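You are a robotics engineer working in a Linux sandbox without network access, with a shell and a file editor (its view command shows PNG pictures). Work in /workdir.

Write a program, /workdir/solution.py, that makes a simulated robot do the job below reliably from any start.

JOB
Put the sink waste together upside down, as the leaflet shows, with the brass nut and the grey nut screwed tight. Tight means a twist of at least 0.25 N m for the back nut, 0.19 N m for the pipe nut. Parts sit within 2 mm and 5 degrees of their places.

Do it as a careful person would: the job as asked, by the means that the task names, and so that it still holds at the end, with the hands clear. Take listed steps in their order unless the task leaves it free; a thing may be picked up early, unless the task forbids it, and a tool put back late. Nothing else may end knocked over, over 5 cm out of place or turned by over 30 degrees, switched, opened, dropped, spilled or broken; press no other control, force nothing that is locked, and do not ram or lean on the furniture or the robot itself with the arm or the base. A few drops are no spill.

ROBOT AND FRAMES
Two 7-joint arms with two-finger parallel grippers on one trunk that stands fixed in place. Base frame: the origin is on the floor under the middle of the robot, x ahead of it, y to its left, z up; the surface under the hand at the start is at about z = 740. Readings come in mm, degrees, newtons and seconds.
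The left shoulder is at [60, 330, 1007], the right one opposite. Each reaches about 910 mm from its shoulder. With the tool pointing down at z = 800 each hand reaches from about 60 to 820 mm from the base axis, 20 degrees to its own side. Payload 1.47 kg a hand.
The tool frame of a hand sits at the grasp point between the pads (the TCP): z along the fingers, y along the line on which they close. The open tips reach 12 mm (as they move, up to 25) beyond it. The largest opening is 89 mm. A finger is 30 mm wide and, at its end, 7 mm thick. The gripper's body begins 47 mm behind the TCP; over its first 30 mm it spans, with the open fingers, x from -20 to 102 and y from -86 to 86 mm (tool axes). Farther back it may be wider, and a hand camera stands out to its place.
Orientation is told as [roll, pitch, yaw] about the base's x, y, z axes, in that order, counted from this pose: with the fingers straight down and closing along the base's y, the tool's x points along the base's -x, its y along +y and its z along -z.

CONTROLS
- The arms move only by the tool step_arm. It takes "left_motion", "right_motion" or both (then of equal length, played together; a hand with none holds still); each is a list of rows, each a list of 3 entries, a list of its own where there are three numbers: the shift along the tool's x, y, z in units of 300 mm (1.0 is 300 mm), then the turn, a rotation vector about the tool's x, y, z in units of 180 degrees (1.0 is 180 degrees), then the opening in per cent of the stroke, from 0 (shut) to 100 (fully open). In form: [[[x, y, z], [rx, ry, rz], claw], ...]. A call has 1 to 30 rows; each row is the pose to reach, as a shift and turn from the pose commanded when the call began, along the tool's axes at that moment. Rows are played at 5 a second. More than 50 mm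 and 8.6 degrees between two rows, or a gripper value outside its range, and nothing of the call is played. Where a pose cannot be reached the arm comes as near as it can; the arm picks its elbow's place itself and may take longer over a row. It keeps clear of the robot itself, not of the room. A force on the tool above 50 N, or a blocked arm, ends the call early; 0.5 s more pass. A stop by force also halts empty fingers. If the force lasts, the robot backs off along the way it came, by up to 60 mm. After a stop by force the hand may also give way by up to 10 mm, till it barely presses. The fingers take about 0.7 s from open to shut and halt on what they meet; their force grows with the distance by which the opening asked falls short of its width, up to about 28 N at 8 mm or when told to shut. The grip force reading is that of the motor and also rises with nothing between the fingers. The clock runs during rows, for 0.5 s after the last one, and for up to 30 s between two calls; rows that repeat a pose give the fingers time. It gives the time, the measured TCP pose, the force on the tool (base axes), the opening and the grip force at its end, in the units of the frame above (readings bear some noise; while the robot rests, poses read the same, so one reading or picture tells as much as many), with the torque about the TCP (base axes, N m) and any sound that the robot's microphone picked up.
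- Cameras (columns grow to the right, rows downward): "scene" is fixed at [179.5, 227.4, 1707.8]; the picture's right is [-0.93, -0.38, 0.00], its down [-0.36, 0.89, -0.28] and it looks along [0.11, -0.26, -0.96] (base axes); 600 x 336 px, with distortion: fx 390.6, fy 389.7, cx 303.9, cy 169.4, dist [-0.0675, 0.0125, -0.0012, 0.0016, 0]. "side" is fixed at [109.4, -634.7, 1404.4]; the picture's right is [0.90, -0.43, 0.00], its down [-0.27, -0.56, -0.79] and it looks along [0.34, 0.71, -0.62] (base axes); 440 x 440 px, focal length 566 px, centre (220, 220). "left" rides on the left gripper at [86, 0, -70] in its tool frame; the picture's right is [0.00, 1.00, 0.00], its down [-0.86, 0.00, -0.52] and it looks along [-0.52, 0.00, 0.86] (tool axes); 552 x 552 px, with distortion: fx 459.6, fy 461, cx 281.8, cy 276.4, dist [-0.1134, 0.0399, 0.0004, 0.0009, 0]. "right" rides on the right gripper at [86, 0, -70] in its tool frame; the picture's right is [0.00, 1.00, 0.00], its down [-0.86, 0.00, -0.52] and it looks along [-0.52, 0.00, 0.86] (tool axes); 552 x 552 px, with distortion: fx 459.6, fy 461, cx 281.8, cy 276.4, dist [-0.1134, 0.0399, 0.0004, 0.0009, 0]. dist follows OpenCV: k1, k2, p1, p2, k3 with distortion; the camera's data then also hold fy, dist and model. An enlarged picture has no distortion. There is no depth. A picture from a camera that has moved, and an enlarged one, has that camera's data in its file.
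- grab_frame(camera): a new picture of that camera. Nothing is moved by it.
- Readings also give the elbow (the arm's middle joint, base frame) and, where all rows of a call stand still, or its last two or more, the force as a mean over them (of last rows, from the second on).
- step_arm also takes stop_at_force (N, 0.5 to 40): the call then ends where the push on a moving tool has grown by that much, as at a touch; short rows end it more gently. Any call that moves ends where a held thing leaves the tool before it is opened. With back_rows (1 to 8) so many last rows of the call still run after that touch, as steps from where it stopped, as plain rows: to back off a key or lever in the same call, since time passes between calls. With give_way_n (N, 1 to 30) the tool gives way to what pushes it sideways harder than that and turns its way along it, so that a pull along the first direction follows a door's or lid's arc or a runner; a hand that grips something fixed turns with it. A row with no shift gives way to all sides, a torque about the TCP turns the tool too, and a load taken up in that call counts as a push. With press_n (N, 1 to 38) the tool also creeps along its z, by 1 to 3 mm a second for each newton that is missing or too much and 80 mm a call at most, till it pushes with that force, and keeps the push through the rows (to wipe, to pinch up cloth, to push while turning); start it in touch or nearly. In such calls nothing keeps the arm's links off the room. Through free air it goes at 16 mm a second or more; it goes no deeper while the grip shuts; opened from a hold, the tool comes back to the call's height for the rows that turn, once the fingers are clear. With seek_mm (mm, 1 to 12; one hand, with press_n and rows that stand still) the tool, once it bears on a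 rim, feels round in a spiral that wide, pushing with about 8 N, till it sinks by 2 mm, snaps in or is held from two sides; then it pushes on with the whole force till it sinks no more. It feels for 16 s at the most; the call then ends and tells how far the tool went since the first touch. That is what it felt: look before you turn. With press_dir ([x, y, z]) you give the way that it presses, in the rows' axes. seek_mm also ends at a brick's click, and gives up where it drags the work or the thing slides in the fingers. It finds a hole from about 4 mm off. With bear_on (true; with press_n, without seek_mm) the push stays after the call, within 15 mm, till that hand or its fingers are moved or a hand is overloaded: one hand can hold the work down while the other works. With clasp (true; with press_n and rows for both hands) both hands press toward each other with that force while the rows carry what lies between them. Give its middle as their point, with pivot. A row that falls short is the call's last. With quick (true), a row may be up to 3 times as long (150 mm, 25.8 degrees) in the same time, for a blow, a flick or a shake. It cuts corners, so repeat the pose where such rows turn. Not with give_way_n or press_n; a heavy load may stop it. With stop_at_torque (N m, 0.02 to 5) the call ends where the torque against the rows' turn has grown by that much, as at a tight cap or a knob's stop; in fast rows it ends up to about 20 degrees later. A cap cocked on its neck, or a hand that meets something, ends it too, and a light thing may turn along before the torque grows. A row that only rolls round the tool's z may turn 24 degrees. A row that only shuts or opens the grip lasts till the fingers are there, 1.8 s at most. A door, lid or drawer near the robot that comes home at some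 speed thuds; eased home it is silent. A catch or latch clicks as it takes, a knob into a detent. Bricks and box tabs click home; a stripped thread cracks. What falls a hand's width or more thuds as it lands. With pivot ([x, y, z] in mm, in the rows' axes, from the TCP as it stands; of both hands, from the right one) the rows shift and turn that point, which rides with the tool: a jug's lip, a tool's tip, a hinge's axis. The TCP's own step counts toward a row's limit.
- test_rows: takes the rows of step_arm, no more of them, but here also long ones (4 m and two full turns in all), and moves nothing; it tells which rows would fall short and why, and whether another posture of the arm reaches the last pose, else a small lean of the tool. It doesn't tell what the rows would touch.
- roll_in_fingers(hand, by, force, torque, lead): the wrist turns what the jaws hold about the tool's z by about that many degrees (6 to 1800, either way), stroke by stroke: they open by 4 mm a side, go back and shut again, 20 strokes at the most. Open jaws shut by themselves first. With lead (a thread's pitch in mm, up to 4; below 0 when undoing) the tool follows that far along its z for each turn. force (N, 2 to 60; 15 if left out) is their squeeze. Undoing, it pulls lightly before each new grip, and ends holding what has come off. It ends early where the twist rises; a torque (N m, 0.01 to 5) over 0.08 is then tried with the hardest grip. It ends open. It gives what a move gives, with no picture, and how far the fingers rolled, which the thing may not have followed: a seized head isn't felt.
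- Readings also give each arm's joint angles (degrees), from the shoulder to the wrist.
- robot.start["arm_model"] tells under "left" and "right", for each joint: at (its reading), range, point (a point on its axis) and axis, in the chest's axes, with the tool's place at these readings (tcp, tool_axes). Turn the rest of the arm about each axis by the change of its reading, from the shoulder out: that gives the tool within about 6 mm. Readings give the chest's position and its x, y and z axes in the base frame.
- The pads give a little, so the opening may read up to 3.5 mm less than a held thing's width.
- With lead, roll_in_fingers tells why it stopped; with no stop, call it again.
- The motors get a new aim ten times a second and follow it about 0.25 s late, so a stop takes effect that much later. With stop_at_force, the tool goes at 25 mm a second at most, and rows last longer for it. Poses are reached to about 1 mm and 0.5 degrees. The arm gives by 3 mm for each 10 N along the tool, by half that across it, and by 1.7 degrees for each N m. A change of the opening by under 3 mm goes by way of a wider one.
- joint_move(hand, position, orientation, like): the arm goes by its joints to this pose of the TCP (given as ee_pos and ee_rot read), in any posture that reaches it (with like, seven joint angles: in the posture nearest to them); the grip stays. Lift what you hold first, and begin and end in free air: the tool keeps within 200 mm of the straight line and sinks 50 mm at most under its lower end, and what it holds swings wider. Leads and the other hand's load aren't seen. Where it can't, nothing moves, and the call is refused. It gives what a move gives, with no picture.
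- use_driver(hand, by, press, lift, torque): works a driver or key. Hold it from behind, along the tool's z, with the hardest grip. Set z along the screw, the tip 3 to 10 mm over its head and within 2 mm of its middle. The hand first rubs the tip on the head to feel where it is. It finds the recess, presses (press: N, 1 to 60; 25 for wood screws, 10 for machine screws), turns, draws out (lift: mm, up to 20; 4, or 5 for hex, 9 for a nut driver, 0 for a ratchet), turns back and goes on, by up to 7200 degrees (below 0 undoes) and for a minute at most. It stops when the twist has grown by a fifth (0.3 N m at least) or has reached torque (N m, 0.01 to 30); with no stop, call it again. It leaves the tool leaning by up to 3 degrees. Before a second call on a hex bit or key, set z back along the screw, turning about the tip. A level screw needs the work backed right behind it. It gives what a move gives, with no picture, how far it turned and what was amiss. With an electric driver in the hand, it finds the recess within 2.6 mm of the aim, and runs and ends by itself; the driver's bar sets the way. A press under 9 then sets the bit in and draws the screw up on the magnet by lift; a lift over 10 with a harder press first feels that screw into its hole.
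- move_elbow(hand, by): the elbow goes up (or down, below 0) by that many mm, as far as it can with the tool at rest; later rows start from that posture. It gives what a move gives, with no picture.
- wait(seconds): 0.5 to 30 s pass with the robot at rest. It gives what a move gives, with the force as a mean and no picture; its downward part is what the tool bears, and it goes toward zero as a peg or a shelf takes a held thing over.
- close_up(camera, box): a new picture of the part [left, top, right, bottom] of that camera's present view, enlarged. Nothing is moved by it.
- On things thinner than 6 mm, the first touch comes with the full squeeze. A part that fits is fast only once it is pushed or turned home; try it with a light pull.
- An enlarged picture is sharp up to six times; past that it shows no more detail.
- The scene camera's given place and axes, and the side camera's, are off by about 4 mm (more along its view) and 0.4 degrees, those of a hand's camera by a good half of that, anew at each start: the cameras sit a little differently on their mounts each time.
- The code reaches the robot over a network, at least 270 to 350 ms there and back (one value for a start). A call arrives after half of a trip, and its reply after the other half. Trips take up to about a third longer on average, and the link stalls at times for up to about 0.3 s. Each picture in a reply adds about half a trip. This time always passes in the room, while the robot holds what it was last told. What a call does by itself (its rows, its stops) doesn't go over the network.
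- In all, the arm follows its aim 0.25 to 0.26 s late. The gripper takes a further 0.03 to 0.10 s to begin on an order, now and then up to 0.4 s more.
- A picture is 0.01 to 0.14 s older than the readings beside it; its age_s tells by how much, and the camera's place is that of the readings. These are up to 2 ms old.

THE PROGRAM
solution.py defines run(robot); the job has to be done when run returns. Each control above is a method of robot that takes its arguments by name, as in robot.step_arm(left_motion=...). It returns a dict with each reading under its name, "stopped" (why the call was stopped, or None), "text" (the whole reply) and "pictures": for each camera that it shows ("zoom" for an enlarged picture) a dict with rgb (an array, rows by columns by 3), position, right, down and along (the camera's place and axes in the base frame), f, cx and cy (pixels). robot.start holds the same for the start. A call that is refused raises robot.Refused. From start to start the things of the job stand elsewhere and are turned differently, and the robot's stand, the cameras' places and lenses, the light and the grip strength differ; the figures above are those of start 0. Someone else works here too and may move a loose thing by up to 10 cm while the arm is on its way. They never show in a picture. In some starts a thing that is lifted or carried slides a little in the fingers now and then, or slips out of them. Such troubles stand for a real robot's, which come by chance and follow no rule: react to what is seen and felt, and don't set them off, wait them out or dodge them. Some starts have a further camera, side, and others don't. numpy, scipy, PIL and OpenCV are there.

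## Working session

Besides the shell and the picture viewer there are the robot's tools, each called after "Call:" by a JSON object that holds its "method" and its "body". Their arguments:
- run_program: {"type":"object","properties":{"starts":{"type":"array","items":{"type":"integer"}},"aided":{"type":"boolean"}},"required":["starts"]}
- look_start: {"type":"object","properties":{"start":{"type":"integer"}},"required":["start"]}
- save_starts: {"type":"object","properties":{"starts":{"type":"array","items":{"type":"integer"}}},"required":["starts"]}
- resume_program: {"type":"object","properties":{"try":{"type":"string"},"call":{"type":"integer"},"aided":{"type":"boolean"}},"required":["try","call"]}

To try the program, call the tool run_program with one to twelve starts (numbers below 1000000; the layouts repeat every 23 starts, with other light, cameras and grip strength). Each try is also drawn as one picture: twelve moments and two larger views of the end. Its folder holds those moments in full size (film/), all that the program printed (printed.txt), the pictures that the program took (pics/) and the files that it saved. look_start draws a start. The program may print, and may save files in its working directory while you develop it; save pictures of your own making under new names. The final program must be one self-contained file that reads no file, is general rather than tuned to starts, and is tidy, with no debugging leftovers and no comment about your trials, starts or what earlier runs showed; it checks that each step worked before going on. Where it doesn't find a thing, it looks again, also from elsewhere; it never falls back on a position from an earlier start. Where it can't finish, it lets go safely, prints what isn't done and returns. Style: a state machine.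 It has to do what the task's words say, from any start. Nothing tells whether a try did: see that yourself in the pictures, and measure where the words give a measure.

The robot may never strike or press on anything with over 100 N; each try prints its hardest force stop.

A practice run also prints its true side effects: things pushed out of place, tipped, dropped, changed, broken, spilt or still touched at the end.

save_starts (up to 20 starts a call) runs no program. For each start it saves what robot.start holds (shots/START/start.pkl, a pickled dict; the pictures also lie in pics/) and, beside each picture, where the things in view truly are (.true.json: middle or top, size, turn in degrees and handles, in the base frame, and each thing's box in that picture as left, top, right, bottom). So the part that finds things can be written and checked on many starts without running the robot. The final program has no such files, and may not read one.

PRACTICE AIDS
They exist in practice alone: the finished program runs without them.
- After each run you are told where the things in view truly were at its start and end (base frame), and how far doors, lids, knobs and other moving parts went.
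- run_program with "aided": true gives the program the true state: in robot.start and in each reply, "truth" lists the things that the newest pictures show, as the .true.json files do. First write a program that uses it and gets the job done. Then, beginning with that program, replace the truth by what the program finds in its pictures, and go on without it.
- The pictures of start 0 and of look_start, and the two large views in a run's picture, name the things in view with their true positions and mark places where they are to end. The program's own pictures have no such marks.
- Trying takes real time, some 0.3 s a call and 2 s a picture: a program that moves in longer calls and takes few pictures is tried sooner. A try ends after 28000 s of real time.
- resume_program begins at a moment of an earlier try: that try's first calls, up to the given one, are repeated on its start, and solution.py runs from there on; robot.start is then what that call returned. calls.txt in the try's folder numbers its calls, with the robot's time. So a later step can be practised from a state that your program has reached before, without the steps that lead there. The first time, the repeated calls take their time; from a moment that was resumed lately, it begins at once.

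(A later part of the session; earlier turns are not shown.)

```bash
cd /workdir; cat src/d_arm.py
```

```text
# ---------------------------------------------------------------- the arms

MOST_ROWS = 30


class Trouble(Exception):
    """A step did not work."""


class Chain:
    """The joints of an arm: tells which poses it reaches, and in what posture."""

    def __init__(self, model, chest):
        self.at, self.limits = np.array(model['at']), np.array(model['range'])
        self.points = chest.to_world(np.array(model['point']))
        self.axes = unit(np.array(model['axis']) @ chest.R.T)
        self.tool = chest @ Pose(np.array(model['tcp']), np.array(model['tool_axes']).T)
        self.shoulder = self.points[0]

    def forward(self, joints):
        """The tool's pose, and a point on each joint's axis and its direction."""
        moved, points, axes = IDENTITY, [], []
        for point, axis, angle in zip(self.points, self.axes, joints - self.at):
            points.append(moved.to_world(point))
            axes.append(moved.R @ axis)
            moved = moved @ IDENTITY.turned(axis * angle, point)
        return moved @ self.tool, np.array(points), np.array(axes)

    def spare(self, joints):
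        """How far each joint is from its end, or from where the elbow or the wrist is straight."""
        return np.r_[joints - self.limits[:, 0], self.limits[:, 1] - joints, joints[3] - 30, joints[5]]

    def posture(self, pose):
        """Joint angles for the pose with the elbow upright, or None if the arm would be near an end."""
        facing = azimuth(pose.p - 250 * pose.z - self.shoulder)
        joints = np.array([facing * self.axes[0][2], 0, 0, 100, 0, 95, 0])
        tool, _, axes = self.forward(joints)
        joints[6] = rotvec(swing(pose.z, tool.z) @ pose.R @ tool.R.T) @ axes[6]
        for _ in range(15):
            tool, points, axes = self.forward(joints)
            miss = np.r_[pose.p - tool.p, 200 * np.radians(rotvec(pose.R @ tool.R.T))]
            if np.abs(miss).max() < 1:
                return wrap(joints) if self.spare(wrap(joints)).min() > 15 else None
            jacobian = np.c_[np.cross(axes, tool.p - points), 200 * axes].T * [1, 1, 0, 1, 1, 1, 1]
            step = np.degrees(jacobian.T @ np.linalg.solve(jacobian @ jacobian.T + 50 * np.eye(6), miss))
            joints = joints + step * min(1, 30 / np.abs(step).max())
        return None

    def strain(self, joints):
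        """A cost for a posture: it grows near the ends of the arm's reach."""
        return np.inf if joints is None else (np.maximum(40 - self.spare(joints), 0) ** 2).sum() / 200


def effort(joints, other):
    """A cost for going from one posture to another."""
    return np.abs(joints - other).max() / 150


class Link:
    """The robot and the newest readings that it gave."""

    def __init__(self, robot):
        self.robot, self.readings = robot, robot.start

    def call(self, control, **arguments):
        """Runs a control and tells why it was stopped, if it was."""
        try:
            self.readings = getattr(self.robot, control)(**arguments)
        except self.robot.Refused as refusal:
            raise Trouble(f'{control} was refused: {refusal}') from None
        return self.readings['stopped'] or ''


class Arm:
    """One arm with its hand and its camera."""

    def __init__(self, link, side):
        start = link.robot.start
        self.link, self.side, self.sign = link, side, 1 if side == 'left' else -1
        chest = Pose(np.array(start['chest position']), np.array(start['chest axes']).T)
        self.chain = Chain(start['arm_model'][side], chest)
        self.aim, self.opening, self.mount = self.pose, FULL_GAP, IDENTITY
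        self.home = Pose(np.array([300, 520 * self.sign, 1080.0]), tool_axes(180))
        self.lens = View(start['pictures'][side], self.pose, self.gap, IDENTITY)

    def read(self, name):
        return np.array(self.link.readings[f'{self.side}_{name}'], float)

    @property
    def pose(self):
        axes = Rotation.from_euler('xyz', self.read('ee_rot'), degrees=True).as_matrix() @ FINGERS_DOWN
        return Pose(self.read('ee_pos'), axes)

    @property
    def gap(self):
        return float(self.read('finger_gap'))

    @property
    def joints(self):
        return self.read('joint angles')

    @property
    def lag(self):
        """In free air: what to add to a pose, in its own frame, so that the hand really takes it."""
        return self.pose.inverse() @ self.aim

    def effort(self, joints):
        """A cost for taking that posture; it is higher if the other arm has to make room first."""
        return effort(joints, self.joints) + 2 * (np.linalg.norm(self.aim.p - self.home.p) < 10)

    def follow(self, steps, rest=1, **limits):
        """Plays a row for each step: a pose for the hand or an opening for the fingers. Tells why it was stopped."""
        rows = [(self.aim, self.opening)]
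        for step in steps + steps[-1:] * rest:
            rows.append((step, rows[-1][1]) if isinstance(step, Pose) else (rows[-1][0], step))
        for first in range(1, len(rows), MOST_ROWS):
            batch = rows[first:first + MOST_ROWS]
            moves = [(self.aim.inverse() @ pose, min(opening / FULL_GAP, 1)) for pose, opening in batch]
            motion = [[list(move.p / 300), list(rotvec(move.R) / 180), 100 * share] for move, share in moves]
            stopped = self.link.call('step_arm', **{self.side + '_motion': motion}, **limits)
            self.aim, self.opening = batch[-1]
            if stopped:
                self.aim = self.pose
                return stopped
        return ''

    def move(self, *targets, step=40, opening=None, **options):
        """Goes through the targets on straight lines; a new opening is taken at the first of them."""
        legs = [start.towards(end, step, 8) for start, end in zip((self.aim, *targets), targets)]
        legs[0] += [opening] * (opening not in (None, self.opening))
        return self.follow(sum(legs, []), **options)

    def pushing(self, pose, newtons):
        """What to ask for so that the hand, held fast in a pose, pushes straight down: the arm yields aslant."""
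        inward = unit(flat(self.chain.shoulder - pose.p))
        return pose.turned(cross(inward, UP) * 0.05 * newtons, pose.p).shifted((0.28 * inward - 0.6 * UP) * newtons)

    def relax(self):
        """Takes off the force with which the hand pushes on something."""
        self.move(self.pose, step=10)

    def seek(self):
        """Feels round for the way down past a rim."""
        self.follow([self.aim], 0, press_n=10, press_dir=list(-self.aim.R[2]), seek_mm=3)
        self.aim = self.pose.shifted(-UP * 0.5 * self.read('contact_force')[2])
        self.relax()

    def settle(self, within=0.5):
        """In free air, takes out what is left between the pose that was asked for and the measured one."""
        target = self.aim
        for _ in range(3):
            miss, askew = self.pose.p - target.p, np.linalg.norm(rotvec(self.pose.R @ target.R.T)) > 0.6
            if np.linalg.norm(miss) < within and not askew:
                return
            self.aim = Pose(self.pose.p - 0.4 * np.clip(miss, -1, 1), self.pose.R if askew else target.R)
            self.move(target, step=20, rest=2)
        if np.linalg.norm(self.pose.p - target.p) > 4:
            self.aim = self.pose
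            raise Trouble(f'the {self.side} arm does not get to its place')

    def jump(self, target):
        """Goes by the joints, which also sets the elbow upright again."""
        joints = self.chain.posture(target)
        if joints is None:
            raise Trouble(f'the {self.side} arm does not reach its place')
        angles = Rotation.from_matrix(target.R @ FINGERS_DOWN).as_euler('xyz', degrees=True)
        if self.link.call('joint_move', hand=self.side, position=list(target.p), orientation=list(angles),
                          like=list(joints)):
            self.aim = self.pose
            raise Trouble(f'the {self.side} arm was stopped on its way')
        self.aim = target

    def open(self, opening):
        self.follow([opening], 2)

    def facing(self, point, axes, distance, aside=0):
        """The tool's pose, with these axes, from which the camera looks at a point."""
        return Pose(point - axes @ CAMERA.to_world(np.array([aside, 0, distance])), axes)

    def look(self, points=None, margin=12):
        """A picture: of the whole view, or enlarged round the points."""
        if points is None:
            picture = self.link.robot.grab_frame(camera=self.side)['pictures'][self.side]
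        else:
            lens = self.lens.moved(self.pose, self.gap)
            size, pixels = np.array(lens.rgb.shape[1::-1]) - 1, lens.project(points)
            half = min(np.ptp(pixels, axis=0).max() / 2 + margin * lens.scale(points[0]), size.min() / 2)
            middle = np.clip((pixels.min(0) + pixels.max(0)) / 2, half, size - half)
            box = [int(edge) for edge in np.r_[middle - half, middle + half]]
            picture = self.link.robot.close_up(camera=self.side, box=box)['pictures']['zoom']
        return View(picture, self.pose, self.gap, self.mount)
```

```bash
cd /workdir; cat src/e_room.py
```

```text
# ---------------------------------------------------------------- the room

TABLE = 740.0
BOARD_HEIGHT = 8.0
BAR_HALF = np.array([46.0, 9.0])
TALLEST = BOARD_HEIGHT + PIPE.height
TRUNK = 130.0


class Room:
    """What is known of the table: the parts, the board, the bars under the washers and the leaflet."""

    def __init__(self):
        self.poses, self.stack = {}, [WASTE]
        self.board, self.bars, self.leaflet = None, [], None

    @property
    def foot(self):
        return self.poses[WASTE].p

    @property
    def table(self):
        return self.foot[2] - BOARD_HEIGHT if WASTE in self.poses else TABLE

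    @property
    def ceiling(self):
        """A height that no part reaches."""
        return max([self.table + TALLEST] + [part.highest(pose) for part, pose in self.poses.items()])

    @property
    def anchor(self):
        """The part of the stack that the next part goes over or into."""
        return [part for part in self.stack if part in (WASTE, SEAL, PIPE)][-1]

    @property
    def marker(self):
        """The part by which the stack is known."""
        return BACK_NUT if BACK_NUT in self.stack else WASTE

    @property
    def missing(self):
        return [part for part in PARTS if part not in self.stack]

    @property
    def mouth(self):
        return self.anchor.top(self.poses[self.anchor])

    def others(self, *skip):
        return [(part, pose) for part, pose in self.poses.items() if part not in skip]

    def stacked(self, *skip, shift=0):
        return [(part, self.poses[part].shifted(shift)) for part in self.stack if part not in skip]

    def landing(self, part):
        """Where a part comes to rest when it is put on the stack."""
        return Pose.along(self.foot + UP * (THREADS[part].start if part in THREADS else part.seat))

    def move_stack(self, point):
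        """Notes that the stack's axis goes through this point."""
        self.poses.update(self.stacked(shift=flat(point - self.foot)))

    def floor(self, points):
        """The height of the table, the board or a bar under each point; until they are seen, of what may be there."""
        if not self.board:
            return np.full(len(points), self.table + TALLEST)
        level = np.full(len(points), self.table)
        for top, half in [self.board] + self.bars:
            level[(np.abs(top.to_local(points)[:, :2]) < half + 2).all(1)] = top.p[2]
        return level

    def headroom(self, points):
        return (points[:, 2] - self.floor(points)).min()

    def clearance(self, points, skip=()):
        """How far the points keep from the parts and the leaflet."""
        gaps = [part.distance(pose, points) for part, pose in self.others(*skip)]
        if self.leaflet:
            gaps.append(self.leaflet.to_local(points)[:, 2].min() - 6)
        return min(gaps, default=np.inf)

    def crowding(self, tool, gaps=(FULL_GAP,), skip=()):
        """A cost for the hand being there: near things, near the trunk, or low beyond the board's ends."""
        points = tool.to_world(hand_skin(*gaps))
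        headroom = self.headroom(points)
        clearance = self.clearance(points, skip) if headroom > 0.9 else 0
        if clearance < 1.5:
            return np.inf
        cost = (max(14 - clearance, 0) / 6) ** 2 + max(3 - headroom, 0) / 2 + max(TRUNK - points[:, 0].min(), 0) / 10
        if self.board:
            beyond = np.abs(self.board.top.to_local(points)[:, 1]) - self.board.half[1] - 10
            cost += max(np.minimum(beyond, self.table + 70 - points[:, 2]).max(), 0) / 6
        return cost

    def before_leaflet(self, point, margin=-25):
        return not self.leaflet or self.leaflet.to_local(point)[2] > margin

    def possible(self, part, pose):
        """Whether a part can be there: not in the table, the air, another part or the leaflet's drawings."""
        return (-15 < part.lowest(pose) - self.table < 60 and self.before_leaflet(part.middle(pose), 8)
                and all(other.distance(there, part.points(pose)) > -5 for other, there in self.others(part)))


# ---------------------------------------------------------------- planning

HOVER = 20.0

Choice = namedtuple('Choice', 'cost arm tool joints')
NO_CHOICE = Choice(np.inf, None, None, None)


def cheapest(choices):
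    return min(choices, key=lambda choice: choice.cost, default=NO_CHOICE)


def drawn_back(tool):
    """Where a hand waits and looks before it goes round a part of the stack."""
    return tool.shifted(UP * 50 - 65 * flat(tool.z))


def feasible(choice, task):
    if choice.cost == np.inf:
        raise Trouble(f'there is no way to {task}')
    return choice


class Planner:
    """Chooses the arm and the pose of the hand for looking, picking up, putting down and screwing.

    doubt adds chance to the costs, so that what has failed is not tried the same way again.
    """

    def __init__(self, room):
        self.room, self.doubt, self.dice = room, 0.0, np.random.default_rng(0)

    def choice(self, arm, tool, cost):
        joints = arm.chain.posture(tool) if cost < np.inf else None
        return Choice(cost + arm.chain.strain(joints), arm, tool, joints)

    def chance(self):
        return self.doubt * self.dice.random()

    def nearest(self, choices):
        """The best choice, counting the way to it from where its arm is."""
        return cheapest(choice._replace(cost=choice.cost + choice.arm.effort(choice.joints) + self.chance())
                        for choice in choices if choice.cost < np.inf)

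    def vantage(self, arms, point, pitch, distance):
        """A pose from which a camera looks at the point."""
        tools = [(arm, arm.facing(point, tool_axes(yaw, pitch), distance)) for arm in arms for yaw in range(0, 360, 30)]
        choices = (self.choice(arm, tool, self.room.crowding(tool)) for arm, tool in tools)
        return feasible(self.nearest(choices), 'look at the place')

    def lift(self, part, grip):
        """How far above its landing the part must be let go, for the hand to keep off the stack."""
        points = (self.room.landing(part) @ grip).to_world(hand_skin(*part.gaps))
        margin = 3 if PIPE in self.room.stack else 0.9
        for lift in range(part.drop[0], part.drop[1] + 1):
            if all(other.distance(pose, points + UP * lift) > margin for other, pose in self.room.stacked()):
                return lift
        return np.inf

    def placings(self, arm, part, grip, foot, rise):
        """The ways to stand the held part upright on that foot, coming down from so much higher."""
        skip = self.room.stack + [part]
        tools = [Pose(foot, turn(UP * yaw)) @ grip for yaw in range(0, 360, 15)]
        lows = [self.choice(arm, tool, self.room.crowding(tool, part.gaps, skip)) for tool in tools]
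        highs = [self.choice(arm, low.tool.shifted(UP * rise), low.cost) for low in lows]
        return [low._replace(cost=high.cost) for low, high in zip(lows, highs) if high.cost < np.inf]

    def fittings(self, arm, part, grip):
        """The ways to put the held part on the stack."""
        lift, room = self.lift(part, grip), self.room
        if lift == np.inf:
            return []
        foot = room.landing(part).p + UP * lift
        return self.placings(arm, part, grip, foot, room.mouth[2] + HOVER - foot[2])

    def hover(self, fitting, part, grip):
        """A pose over the stack from which the camera sees the stack's mouth past the held part."""
        room, arm = self.room, fitting.arm
        above = fitting.tool.shifted(UP * (room.mouth[2] + HOVER - (fitting.tool @ grip.inverse()).p[2]))
        rim = room.mouth + np.array([heading(a) * 17 for a in range(0, 360, 15)])
        back = unit(flat(room.mouth - above.to_world(CAMERA.p)))

        def cost(shift):
            tool = above.shifted(shift)
            hidden = 1 - arm.lens.moved(tool, part.width).shows(rim, [(part, tool @ grip.inverse())]).mean()
            return 10 * max(hidden, 0.2) + np.linalg.norm(shift) / 20 + room.crowding(tool, part.gaps, room.stack) + self.chance()

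        return above.shifted(min((back * out + UP * up for out in (-15, 0, 15, 30, 45) for up in (0, 20, 40)), key=cost))

    def grips(self, part):
        """The ways to close round a part with the fingers level: cost, height, pitch and the tool's pose."""
        pose = self.room.poses[part]
        pose = Pose(pose.p, pose.R @ turn(UP * azimuth(pose.R[2])))
        pitches = range(-105, 106, 15) if part is PIPE else (0, 10, -10, 20, -20, 30, -30, 45, -45)
        for rank, height in enumerate(part.grips):
            for pitch, yaw in product(pitches, range(0, 360, 15)):
                tool = pose @ part.grip(height, yaw, pitch)
                slant = angle_between(tool.z, -UP)
                if abs(tool.R[2, 1]) > 0.14 or slant > 60:
                    continue
                if part.distance(pose, tool.to_world(hand_skin(part.opening))) > 3:
                    cost = rank / 2 + (pitch / (45 if part is PIPE else 14)) ** 2 + (slant / 50) ** 2 + 5 * abs(tool.R[2, 1])
                    yield cost + self.room.crowding(tool, part.gaps, [part]) + self.chance(), height, pitch, tool

    def pick(self, arms, part):
        """The best way to take a part; one from which it cannot go on the stack at once comes last."""
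        found, fittings = NO_CHOICE, {}
        for cost, height, pitch, tool in sorted(self.grips(part), key=lambda grip: grip[0]):
            if cost >= found.cost:
                break
            for arm in arms:
                choice = self.choice(arm, tool, cost)
                if choice.cost >= found.cost or arm.chain.posture(tool.shifted(UP * 120)) is None:
                    continue
                if (arm, height, pitch) not in fittings:
                    fittings[arm, height, pitch] = self.fittings(arm, part, part.grip(height, 0, pitch))
                onward = min([way.cost + effort(way.joints, choice.joints) for way in fittings[arm, height, pitch]] + [15])
                total = choice.cost + onward + arm.effort(choice.joints) / 2
                found = cheapest([found, choice._replace(cost=total)])
        return feasible(found, f'take the {part.name}')

    def free_spot(self, arms, arm, part, grip):
        """A way to set the held part down on the board, where both arms reach it if that can be."""
        top, half = self.room.board
        spots = [top.to_world(np.array([x, y, 0]))
                 for x in np.linspace(-1, 1, 5) * (half[0] - 40) for y in np.linspace(-1, 1, 13) * (half[1] - 40)]
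        costs = []
        for spot in spots:
            rim = spot + np.array([heading(a) * (part.radius + 22) for a in range(0, 360, 15)] + [UP * 0]) + UP
            gap = self.room.clearance(rim, [part]) if self.room.floor(rim).max() <= spot[2] else 0
            reach = max(np.linalg.norm(flat(spot - other.chain.shoulder)) for other in arms)
            costs.append(reach / 50 + max(30 - gap, 0) / 10 + self.chance() if gap > 0 else np.inf)
        for k in np.argsort(costs)[:min(12, np.isfinite(costs).sum())]:
            points = (Pose.along(spots[k]) @ grip).to_world(hand_skin(*part.gaps))
            foot = spots[k] + UP * max(spots[k][2] + 1 - points[:, 2].min(), 0)
            choice = self.nearest(way._replace(cost=way.cost + self.room.crowding(way.tool, part.gaps, [part]))
                                  for way in self.placings(arm, part, grip, foot, HOVER))
            if choice.cost < np.inf:
                return choice
        raise Trouble(f'there is no room to set the {part.name} down')

    def stroke(self, arms, nut):
        """The best start for turning a nut clockwise, and the angle through which the hand can turn from it."""
        thread, found = THREADS[nut], (NO_CHOICE, 0)
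        tools = [self.room.poses[nut] @ nut.grip(thread.grip, yaw, thread.pitch) for yaw in range(360, 0, -10)]
        costs = [self.room.crowding(tool, nut.gaps, self.room.stack) for tool in tools]
        for arm in arms:
            ways = [self.choice(arm, tool, cost) for tool, cost in zip(tools, costs)] * 2
            for first in range(len(tools)):
                worst = ways[first].cost
                waiting = self.choice(arm, drawn_back(tools[first]), 0 if worst < np.inf else worst)
                start = waiting.cost + self.chance() + arm.effort(waiting.joints) / 2 if waiting.cost < np.inf else np.inf
                for count in range(1, 25):
                    before, way = ways[first + count - 1:first + count + 1]
                    worst = max(worst, way.cost)
                    if worst == np.inf or np.abs(way.joints - before.joints).max() > 30:
                        break
                    if count >= 4 and start + worst + 40 / count < found[0].cost:
                        found = ways[first]._replace(cost=start + worst + 40 / count), 10 * count
        return feasible(found[0], f'turn the {nut.name}'), found[1]

    def route(self, arm, target, skin, least, swing_over):
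        """The poses above the two ends of a way between which the hand, given as points, passes everything.

        The hand keeps above the height least, and goes by its joints if it is to swing over.
        """
        room, ends = self.room, (arm.aim, target)
        lows = [end.to_world(skin)[:, 2].min() for end in ends]
        inward = 0
        for level in least + np.arange(0, 260, 15):
            start, end = (end.shifted(UP * max(level - low, 0)) for end, low in zip(ends, lows))
            toward_shoulder = unit(flat(arm.chain.shoulder - end.p))
            while swing_over and inward < 150 and arm.chain.posture(end.shifted(toward_shoulder * inward)) is None:
                inward += 30
            end = end.shifted(toward_shoulder * inward)
            last = arm.chain.posture(end)
            if last is None:
                break
            way = [start] + start.towards(end, 15, 8)
            if swing_over:
                first = arm.chain.posture(start)
                first = arm.joints if first is None or effort(first, arm.joints) > 0.6 else first
                way = [arm.chain.forward(joints)[0] for joints in np.linspace(first, last, 12)[1:]]
            points = np.vstack([pose.to_world(skin) for pose in way])
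            if min(room.headroom(points), room.clearance(points)) > (25 if swing_over else 15):
                return start, end
        raise Trouble(f'the {arm.side} arm has no clear way')
```

```bash
cd /workdir; cat src/f_job.py
```

```text
# ---------------------------------------------------------------- the job

CAMERA_DOWN = 31
MOST_SETBACKS = 10
SEARCH_ORDER = (FIBRE, BACK_NUT, SEAL, CONE, RUBBER, TRAP_NUT, PIPE_NUT, PIPE)
CALIBRATION_VIEWS = ((20, 0, 225, 50), (65, 0, 300, -90), (110, 31, 240, 0), (155, -14, 270, 0), (200, 0, 225, -50),
                     (245, 0, 300, 90))
LIGHT_PUSH = 13


class Job:
    """The state machine. A state does its step, checks it and returns the next state, or raises Trouble."""

    def __init__(self, robot):
        self.link = Link(robot)
        self.arms = [Arm(self.link, side) for side in ('left', 'right')]
        self.room = Room()
        self.plan = Planner(self.room)
        self.arm = None             # the arm at work; the other one is at home
        self.part = None            # the part being worked on
        self.grip = None            # the tool's pose in that part's frame, while it is held
        self.tool = None            # where the hand is to go next
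        self.sweep = 0              # how far it can turn a nut from there
        self.last_seen = {}
        self.calibrated, self.tight = [], []
        self.setbacks = self.repeats = 0

    def run(self):
        state = self.clear_view
        while state:
            try:
                state = state()
            except Trouble as trouble:
                print('Setback:', trouble)
                self.setbacks += 1
                self.repeats, self.plan.doubt = 0, min(self.setbacks - 0.5, 4)
                state = self.recover if self.setbacks <= MOST_SETBACKS else self.give_up

    def advance(self):
        self.setbacks = self.repeats = self.plan.doubt = 0
        return self.choose

    def again(self, state):
        """Goes back to a state, but not for ever."""
        self.repeats += 1
        if self.repeats > 5:
            raise Trouble(f'the work on the {self.part.name} does not get on')
        return state

    # ---- shared moves

    def travel(self, arm, target, opening=None):
        """Brings the hand, with what it holds, over everything to the target."""
        room, joints = self.room, arm.chain.posture(target)
        if joints is None:
            raise Trouble(f'the {arm.side} arm does not reach its place')
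        if self.arm not in (None, arm):
            self.travel(self.arm, self.arm.home)
        self.arm, skin = arm, hand_skin(round(arm.gap), opening or round(arm.gap))
        if self.grip:
            skin = np.vstack([skin, self.part.points(self.grip.inverse())])
        far = (np.abs(joints - arm.joints) / ([1] * 6 + [2])).max() > (75 if self.grip else 42)
        near = self.grip or np.linalg.norm(flat(target.p - arm.aim.p)) < 30
        start, end = self.plan.route(arm, target, skin, room.ceiling + 55 if far else
                                     room.table + 50 if near else room.ceiling + 15, far)
        way = [start, start] if start.p[2] > arm.aim.p[2] + 1 else []
        if far:
            self.pass_through(way)
            arm.jump(end)
        way = [] if far else way + [end]
        low = np.clip(room.ceiling + 5 - target.to_world(skin)[:, 2].min(), 0, end.p[2] - target.p[2])
        if end.p[2] > target.p[2] + low + 1 or opening not in (None, arm.opening):
            way += [end, target.shifted(UP * low)]
        self.pass_through(way, opening=opening)
        self.pass_through([target] * int(low > 1), stop_at_force=10)
        arm.settle(2.5)

    def pass_through(self, way, step=30, **options):
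        if way and self.arm.move(*way, step=step, **options):
            raise Trouble(f'the {self.arm.side} hand was stopped on its way')

    def stand_over(self, point, pitch, distance):
        choice = self.plan.vantage([self.arm] if self.grip else self.arms, point, pitch, distance)
        self.travel(choice.arm, choice.tool, None if self.grip else FULL_GAP)

    def lower(self, target, last, force, step):
        """Goes over the target and down to it, feeling its way for the last so many mm.

        Gives how far short of the target a touch has ended that.
        """
        arm = self.arm

        def way(goal):
            aim = goal @ arm.lag
            return [Pose(np.r_[aim.p[:2], arm.aim.p[2]], aim.R), aim]

        self.pass_through(way(target.shifted(UP * last)), step=12)
        stopped = arm.move(*way(target), step=step, stop_at_force=force)
        if not stopped and arm.pose.p[2] - target.p[2] < 2.5:
            return 0
        if not stopped:
            arm.relax()
        return arm.pose.p[2] - target.p[2]

    def surround(self, part, choice):
        """Brings the open hand round a part of the stack, after a last look at where the stack is."""
        room, anchor, planned = self.room, self.room.anchor, self.room.foot
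        self.travel(choice.arm, drawn_back(choice.tool), part.opening)
        sighting = self.see_stacked(anchor)
        if sighting.score < SEEN or np.linalg.norm(anchor.top(sighting.pose) - room.mouth) > 12:
            raise Trouble('the stack is not where it was')
        room.move_stack(sighting.pose.p)
        self.tool = choice.tool.shifted(room.foot - planned)
        if self.lower(self.tool, 35, force=6, step=5) > 2.5:
            raise Trouble(f'the hand met something over the {part.name}')

    def holds(self, part):
        return -4.5 < self.arm.gap - part.width < 3

    def let_go(self):
        self.note(self.part, self.arm.pose @ self.grip.inverse())
        self.grip = None
        self.arm.open(self.part.opening)

    # ---- shared looks

    def stations(self, middle, first=()):
        """Goes from one place to the next round a point, and gives a picture from above at each."""
        offsets = np.array([(-70, 170, 0), (70, 170, 0), (70, 0, 0), (-70, 0, 0), (-70, -170, 0), (70, -170, 0)])
        for point in [*first, *(middle + offsets)]:
            self.stand_over(point + self.plan.doubt * flat(self.plan.dice.uniform(-15, 15, 3)), CAMERA_DOWN, 330)
            yield self.arm.look()

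    def spot(self, view, part, axes):
        """The best sighting of a loose part in a whole picture, confirmed in an enlarged one."""
        room, others, found = self.room, self.room.others(part), best([])
        possible = partial(room.possible, part)
        for pose in search(view, part, axes, room.table + BOARD_HEIGHT, 3, room.before_leaflet, possible):
            rough = refine(view, part, pose, others, rounds=1)
            if found.score < CLEAR and rough.score > LIKELY and possible(rough.pose):
                sighting = refine(self.arm.look(part.points(rough.pose)), part, rough.pose, others)
                if sighting.score > SEEN and possible(sighting.pose):
                    found = best([found, sighting])
        return found

    def spot_anyhow(self, view, part):
        return best(self.spot(view, part, axes) for axes in ([PROPPED, LYING] if part is PIPE else [PROPPED]))

    def see_stacked(self, part, shift=0, view=None, held=()):
        """A close look at a part of the stack, with the stack shifted from where it was."""
        pose = self.room.poses[part].shifted(shift)
        heights = np.linspace(part.seat, THREADS[part].start, 4) if part in THREADS and part not in self.tight else []
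        poses = [pose] + [Pose.along(self.room.foot + shift + UP * height) for height in heights]
        view, found = view or self.arm.look(part.points(pose), margin=20), best([])
        for aside in [0] + [heading(angle) * 7 for angle in range(0, 360, 60)]:
            if found.score < CLEAR:
                others = [*self.room.stacked(part, shift=shift + aside), *held]
                sighting = best_of(view, part, [pose.shifted(aside) for pose in poses], others, True)
                if sighting.pose and min(abs(sighting.pose.p[2] - pose.p[2]) for pose in poses) < 3.5:
                    found = best([found, sighting])
        return found

    def see_landed(self, part):
        """An enlarged look for a part that has been let go over the stack."""
        room, landing = self.room, self.room.landing(part)
        rises = np.arange(0, min(room.mouth[2] - landing.p[2] + 5, 40), 5)
        return best_of(self.arm.look(part.points(landing), margin=25), part,
                       [landing.shifted(UP * rise) for rise in rises], room.stacked())

    def face_stack(self, part):
        tall = PIPE in self.room.stack + [part]
        self.stand_over(part.middle(self.room.landing(part)), 0, 230 if tall else 190)

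    def note(self, part, pose):
        upright = angle_between(pose.z, UP) < 4
        self.room.poses[part] = self.last_seen[part] = part.centred(part.middle(pose), UP) if upright else pose

    # ---- getting to know the table

    def clear_view(self):
        self.travel(self.arms[0], self.arms[0].home)
        self.arm = self.arms[1]
        return self.choose

    def choose(self):
        room = self.room
        loose = [part for part in room.stack if part in THREADS and part not in self.tight]
        lost = [part for part in room.missing if part not in room.poses]
        if WASTE not in room.poses:
            return self.find_waste
        if len(self.calibrated) < len(self.arms):
            return self.calibrate
        if not room.leaflet:
            return self.find_leaflet
        if not room.board:
            return self.survey
        if not loose + room.missing:
            return self.finish
        self.part = (lost + loose + room.missing)[0]
        return self.find_part if lost else self.reach_nut if loose else self.approach

    def find_waste(self):
        middle = np.array([470, 0, TABLE])
        for view in self.stations(middle, [middle]):
            sighting = self.spot(view, WASTE, STANDING)
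            if sighting.score > (CLEAR if self.setbacks < 2 else SEEN):
                self.note(WASTE, sighting.pose)
                return self.choose
        raise Trouble('the sink waste is not to be seen')

    def calibrate(self):
        """Finds how a hand's camera sits on its mount, from views of the waste from all round."""
        arm = next(arm for arm in self.arms[::-1] if arm not in self.calibrated)
        pose, sightings = self.room.poses[WASTE], []
        for yaw, pitch, distance, aside in CALIBRATION_VIEWS:
            for yaw, pitch in ((yaw, pitch), (yaw + 15, pitch), (yaw - 15, pitch), (yaw, pitch - 15), (yaw, pitch + 15)):
                axes = tool_axes(yaw * arm.sign + 8 * self.plan.chance(), pitch)
                tool = arm.facing(WASTE.middle(pose), axes, distance, aside)
                if arm.chain.strain(arm.chain.posture(tool)) < 5:
                    self.travel(arm, tool)
                    view = arm.look(WASTE.points(pose))
                    sighting = best_of(view, WASTE, [pose] + search(view, WASTE, STANDING, pose.p[2], 2))
                    if sighting.score > SEEN:
                        sightings.append((view.hand, WASTE.middle(sighting.pose)))
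                    break
        mount, middle, miss = solve_mount(sightings) if len(sightings) > 2 else (None, None, np.inf)
        if miss > 0.8:
            del self.room.poses[WASTE]
            raise Trouble(f'the views of the waste from the {arm.side} camera do not agree')
        arm.mount = mount
        self.calibrated.append(arm)
        self.note(WASTE, WASTE.centred(middle, UP))
        return self.choose

    def find_leaflet(self):
        """Measures the plane of the leaflet, which stands close behind the parts."""
        foot = self.room.foot
        tools = [Pose(foot + [-10, 0, 212], tool_axes(yaw, -22)) for yaw in (-15, 0, 15)]
        choices = (self.plan.choice(arm, tool, 0) for arm in self.arms for tool in tools)
        choice, views = feasible(self.plan.nearest(choices), 'look at the leaflet'), []
        for aside in (-55, 55):
            self.travel(choice.arm, choice.tool.shifted([0, aside, 0]))
            views.append(self.arm.look())
        points = triangulate(*views)
        points = points[(points[:, 2] > foot[2] + 22) & (np.linalg.norm(points - foot, axis=1) > 120)]
        plane = plane_through(points, views[0].eye)
        if not plane or plane.z[2] > 0.85:
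            raise Trouble('the leaflet is not to be seen')
        self.room.leaflet = plane
        return self.choose

    def survey(self):
        """Finds the board and the parts; those that look less like any other come first."""
        room, views = self.room, []
        for view in self.stations(room.foot):
            views.append(view)
            for part, axes in [(part, PROPPED) for part in SEARCH_ORDER] + [(PIPE, LYING)]:
                sighting = best([]) if part in room.poses else self.spot(view, part, axes)
                if sighting.score > CLEAR:
                    self.note(part, sighting.pose)
        room.board = board_round(room.foot, views)
        if not room.board:
            raise Trouble('the board is not to be seen')
        room.bars = [Block(Pose(pose.p, room.board.top.R), BAR_HALF) for part, pose in room.others()
                     if part in (RUBBER, FIBRE) and pose.p[2] > room.foot[2] + 4]
        return self.advance()

    def find_part(self):
        """Looks for a part that is not where it was: first near there, then all over the table."""
        part, room = self.part, self.room
        first = [np.r_[self.last_seen[part].p[:2], room.table]] if part in self.last_seen else []
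        for view in self.stations(room.foot, first):
            sighting = self.spot_anyhow(view, part)
            if sighting.score > (CLEAR if self.setbacks < 3 else SEEN):
                self.note(part, sighting.pose)
                return self.choose
        raise Trouble(f'the {part.name} is not to be seen')

    def find_stack(self):
        """Looks where the stack stands now, and whether a part that was lost has fallen into its place."""
        room, marker = self.room, self.room.marker
        known = room.poses[marker]
        for view in self.stations(room.foot, [room.foot]):
            for pose in [known] + search(view, marker, STANDING, known.p[2], 3, room.before_leaflet):
                sighting = self.see_stacked(marker, flat(pose.p - known.p))
                if sighting.score > SEEN and abs(sighting.pose.p[2] - known.p[2]) < 12:
                    room.move_stack(sighting.pose.p)
                    if self.grip:
                        return self.align
                    return self.check if self.part in room.stack + room.missing[:1] else self.choose
        raise Trouble('the stack is not to be seen')

    # ---- putting a part on

    def approach(self):
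        """Brings the open hand over the part and looks whether it still lies as planned."""
        part, room = self.part, self.room
        planned = room.poses[part]
        choice = self.plan.pick(self.arms, part)
        rise = part.highest(planned) + 22 - choice.tool.to_world(hand_skin(part.opening))[:, 2].min()
        self.travel(choice.arm, choice.tool.shifted(UP * rise), part.opening)
        sighting = refine(self.arm.look(part.points(planned)), part, planned, room.others(part))
        if sighting.score < CLEAR:
            sighting = best([sighting, self.spot_anyhow(self.arm.look(), part)])
        if sighting.score < SEEN:
            del room.poses[part]
            return self.again(self.find_part)
        self.note(part, sighting.pose)
        pose = room.poses[part]
        self.tool = Pose(pose.p, swing(planned.z, pose.z) @ planned.R) @ planned.inverse() @ choice.tool
        changed = np.linalg.norm(part.middle(pose) - part.middle(planned)) > 5 or angle_between(pose.z, planned.z) > 6
        if changed or room.crowding(self.tool, part.gaps, [part]) > choice.cost + 3:
            return self.again(self.approach)
        return self.grasp

    def grasp(self):
        arm, part = self.arm, self.part
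        short = self.lower(self.tool, arm.pose.p[2] - self.tool.p[2] - 14, force=6, step=5)
        if short > 2.5:
            raise Trouble(f'the hand met something over the {part.name}')
        arm.follow([arm.aim.shifted(UP * 0.8 * bool(short)), 0])
        if not self.holds(part):
            raise Trouble(f'the fingers did not close on the {part.name}')
        self.grip = self.room.poses.pop(part).inverse() @ arm.pose
        return self.align

    def align(self):
        """Holds the part over the stack and measures the two against each other in one picture."""
        arm, part, room, anchor = self.arm, self.part, self.room, self.room.anchor
        fittings = self.plan.fittings(arm, part, self.grip)
        if not fittings:
            return self.set_down
        self.travel(arm, self.plan.hover(self.plan.nearest(fittings), part, self.grip))
        expected = arm.pose @ self.grip.inverse()
        view = arm.look(np.vstack([part.points(expected), anchor.points(room.poses[anchor])]), margin=8)
        held = self.see_held(view, expected)
        self.grip = held.inverse() @ view.hand
        sighting = self.see_stacked(anchor, view=view, held=[(part, held)])
        if sighting.score < SEEN:
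            raise Trouble('the stack is not where it was')
        shift = anchor.top(sighting.pose) - room.mouth
        room.move_stack(room.mouth + shift)
        if max(np.linalg.norm(shift), np.linalg.norm(held.p - expected.p), angle_between(held.z, UP)) > 5:
            return self.again(self.align)
        self.tool = Pose(room.mouth + UP * shift[2], swing(held.z, UP) @ held.R) @ self.grip
        return self.insert

    def see_held(self, view, expected):
        """The pose of the part in the fingers, where it may have slid or swung."""
        part = self.part
        sighting = refine(view, part, expected)
        if sighting.score < CLEAR:
            touch = view.hand.to_world(UP * (tip_reach(part.width) - 5))
            poses = [expected.turned(view.hand.R[:, 1] * angle, touch).shifted(view.hand.R @ [x, 0, z])
                     for angle in (0, -14, 14, -28, 28) for x in (-7, 0, 7) for z in (-6, 0, 6, 12)]
            sighting = best([sighting, best_of(view, part, poses)])
        if sighting.score < SEEN:
            raise Trouble(f'the {part.name} is not to be seen in the fingers')
        if part is PIPE:
            unswung = best_of(view, part, [expected], upright=True)
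            sighting = unswung if unswung.score > sighting.score - 0.05 else sighting
        return Pose(sighting.pose.p, swing(expected.z, sighting.pose.z) @ expected.R)

    def insert(self):
        """Lowers the part to where it is let go; if it meets a rim, feels round for the way in."""
        arm, part, room = self.arm, self.part, self.room
        least, most = part.drop
        depth = room.mouth[2] - room.landing(part).p[2]
        lift = min(self.plan.lift(part, self.grip), most) if least else -2
        target, allowed = self.tool.shifted(UP * (lift - depth)), 8 if least else most + 0.5 - lift
        force = 7 if least else 12
        short = self.lower(target, depth - lift + 4, force, step=2.5)
        if short > allowed:
            short = self.lower(arm.pose.shifted(-UP * short), short + 1, force, step=2.5)
        if short > allowed and self.holds(part):
            arm.seek()
        if not self.holds(part):
            raise Trouble(f'the {part.name} has left the fingers')
        if arm.pose.p[2] - target.p[2] > allowed:
            raise Trouble(f'the {part.name} sticks on its way down')
        room.move_stack(room.foot + arm.pose.p - target.p)
        self.let_go()
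        return self.check

    def check(self):
        """Looks whether the part has come down to its place."""
        part, room = self.part, self.room
        self.face_stack(part)
        if part in room.stack:
            return self.check_nut
        sighting, landing = self.see_landed(part), room.landing(part)
        if sighting.score < SEEN:
            if part in room.poses and np.linalg.norm(flat(room.poses[part].p - room.foot)) < 30:
                del room.poses[part]
                raise Trouble(f'the {part.name} is not on the stack')
            return self.choose
        off = part.middle(sighting.pose) - part.middle(landing)
        askew = angle_between(sighting.pose.z, UP) > (2.5 if part is CONE else 6)
        if askew or np.linalg.norm(flat(off)) > 5 or abs(off[2]) > 3:
            self.note(part, sighting.pose)
            return self.again(self.shake_down if part is CONE and np.linalg.norm(off) < 14 else self.approach)
        room.poses[part] = landing
        room.stack.append(part)
        room.move_stack(part.middle(sighting.pose))
        return self.advance()

    def shake_down(self):
        """Lifts the trap nut a little and lowers it again, which rights a cone seal that is wedged inside."""
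        self.surround(TRAP_NUT, self.plan.pick(self.arms, TRAP_NUT))
        low = self.arm.aim
        self.arm.follow([0, *(low.shifted(UP * rise) for rise in (2, 4, 6, 6, 4, 2, 0, -1, -1)), TRAP_NUT.opening])
        return self.check

    def set_down(self):
        """Stands the held part on the board, to take it anew."""
        choice = self.plan.free_spot(self.arms, self.arm, self.part, self.grip)
        self.travel(choice.arm, choice.tool.shifted(UP * HOVER))
        self.lower(choice.tool.shifted(-UP * 4), 12, force=5, step=3)
        self.let_go()
        return self.again(self.choose)

    # ---- screwing a nut on

    def reach_nut(self):
        """Closes the hand on the nut, at the start of a stroke."""
        choice, self.sweep = self.plan.stroke(self.arms, self.part)
        self.surround(self.part, choice)
        self.take_nut([])
        return self.screw

    def arc(self, pose, first, last, step):
        """The hand's poses on its way clockwise round the stack, from one angle to another."""
        angles = np.linspace(first, last, int(abs(last - first) / step) + 2)[1:]
        return [pose.turned(-UP * angle, self.room.foot) for angle in angles]

    def turned(self):
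        """How far the hand has turned clockwise since the start of the stroke."""
        return (azimuth(self.tool.R[:, 1]) - azimuth(self.arm.pose.R[:, 1]) + 30) % 360 - 30

    def take_nut(self, way):
        """At the end of the way, grips the nut with a light push that keeps the waste from turning along."""
        if self.arm.follow([*way, 0, self.arm.pushing(self.tool, LIGHT_PUSH)], quick=True) or not self.holds(self.part):
            raise Trouble(f'the fingers did not close on the {self.part.name}')

    def turn_nut(self, angle, step, push, torque):
        """Turns the hand clockwise while it pushes down; tells whether the twist grew to that torque."""
        poses = [self.arm.pushing(pose, push) for pose in self.arc(self.tool, 0, angle, step)]
        return 'torque' in self.arm.follow(poses, 0, stop_at_torque=torque)

    def swing_back(self):
        """Lets go of the nut, notes how far it has gone down, and takes it anew at the start of the stroke."""
        arm, nut, room, turned = self.arm, self.part, self.room, self.turned()
        sunk = UP * min(THREADS[nut].lead * turned / 360, room.poses[nut].p[2] - room.foot[2] - nut.seat)
        room.poses[nut], self.tool = room.poses[nut].shifted(-sunk), self.tool.shifted(-sunk)
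        end = self.tool.turned(-UP * turned, room.foot)
        end = end.shifted(UP * (arm.pose.p[2] - end.p[2]))
        self.take_nut([end, end, nut.opening, *self.arc(self.tool, turned, 0, 16), self.tool, self.tool])

    def screw(self):
        """Runs the nut down, stroke by stroke, until the wrist has felt its seat twice running."""
        nut, room, stops = self.part, self.room, []
        turns = (room.poses[nut].p[2] - room.foot[2] - nut.seat) / THREADS[nut].lead + 1.5
        while stops[-2:] != [True, True] and stops.count(False) * self.sweep < turns * 360:
            stops.append(self.turn_nut(self.sweep, 8.3, LIGHT_PUSH, 0.1))
            self.swing_back()
        return self.tighten

    def twist(self, angle, factor):
        """Presses the stack on the board and turns the nut slowly; tells whether it stood so many times its twist."""
        arm, thread = self.arm, THREADS[self.part]
        for _ in range(2):
            self.pass_through([arm.pushing(self.tool, thread.press)], step=8)
            self.tool = self.tool.shifted(UP * (arm.pose.p[2] - self.tool.p[2]))
        stood = self.turn_nut(angle, 3, thread.press, factor * thread.twist)
        self.tool = self.tool.turned(-UP * self.turned(), self.room.foot)
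        self.pass_through([self.tool], step=10)
        return stood

    def tighten(self):
        """Turns the nut till the pressed waste slips along, and then tries whether it stands its twist."""
        self.twist(min(self.sweep - 15, 30), 2)
        if self.twist(15, 1.25):
            self.tight.append(self.part)
        self.arm.open(self.part.opening)
        return self.check

    def check_nut(self):
        """Looks how far down its thread the nut is."""
        nut, room, tight = self.part, self.room, self.part in self.tight
        self.tight = [other for other in self.tight if other is not nut]
        sighting = self.see_stacked(nut)
        if sighting.score < SEEN:
            raise Trouble(f'the {nut.name} is not to be seen on the stack')
        room.move_stack(sighting.pose.p)
        height = np.clip(sighting.pose.p[2] - room.foot[2], nut.seat, THREADS[nut].start)
        if tight and height < nut.seat + 4:
            room.poses[nut] = Pose.along(room.foot + UP * nut.seat)
            self.tight.append(nut)
            return self.advance()
        room.poses[nut] = Pose.along(room.foot + UP * height)
        return self.again(self.reach_nut)

    # ---- the end, and troubles

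    def finish(self):
        self.travel(self.arm, self.arm.home)
        print('The sink waste is put together, and both nuts are tight.')

    def recover(self):
        """Sees what the hand still holds, and goes on from what is then the case."""
        arm = self.arm
        if self.grip and not self.holds(self.part):
            self.last_seen[self.part], self.grip = arm.pose @ self.grip.inverse(), None
        if self.grip and self.setbacks % 3 == 0:
            return self.set_down
        if arm.opening == 0 and not self.grip:
            arm.open(self.part.opening)
        return self.find_stack if self.room.board and self.room.missing else self.choose

    def give_up(self):
        """Sets down what the hand holds, takes the hand away and tells what is left to do."""
        try:
            self.repeats = 0
            if self.recover() and self.grip:
                self.set_down()
            self.travel(self.arm, self.arm.home)
        except Trouble as trouble:
            print('Setback:', trouble)
        undone = [f'the {part.name} is not on' for part in self.room.missing]
        undone += [f'the {nut.name} is not tight' for nut in THREADS if nut not in self.tight]
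        print('Not done:', '; '.join(undone or ['the hand is not parked']))


def run(robot):
    Job(robot).run()
```

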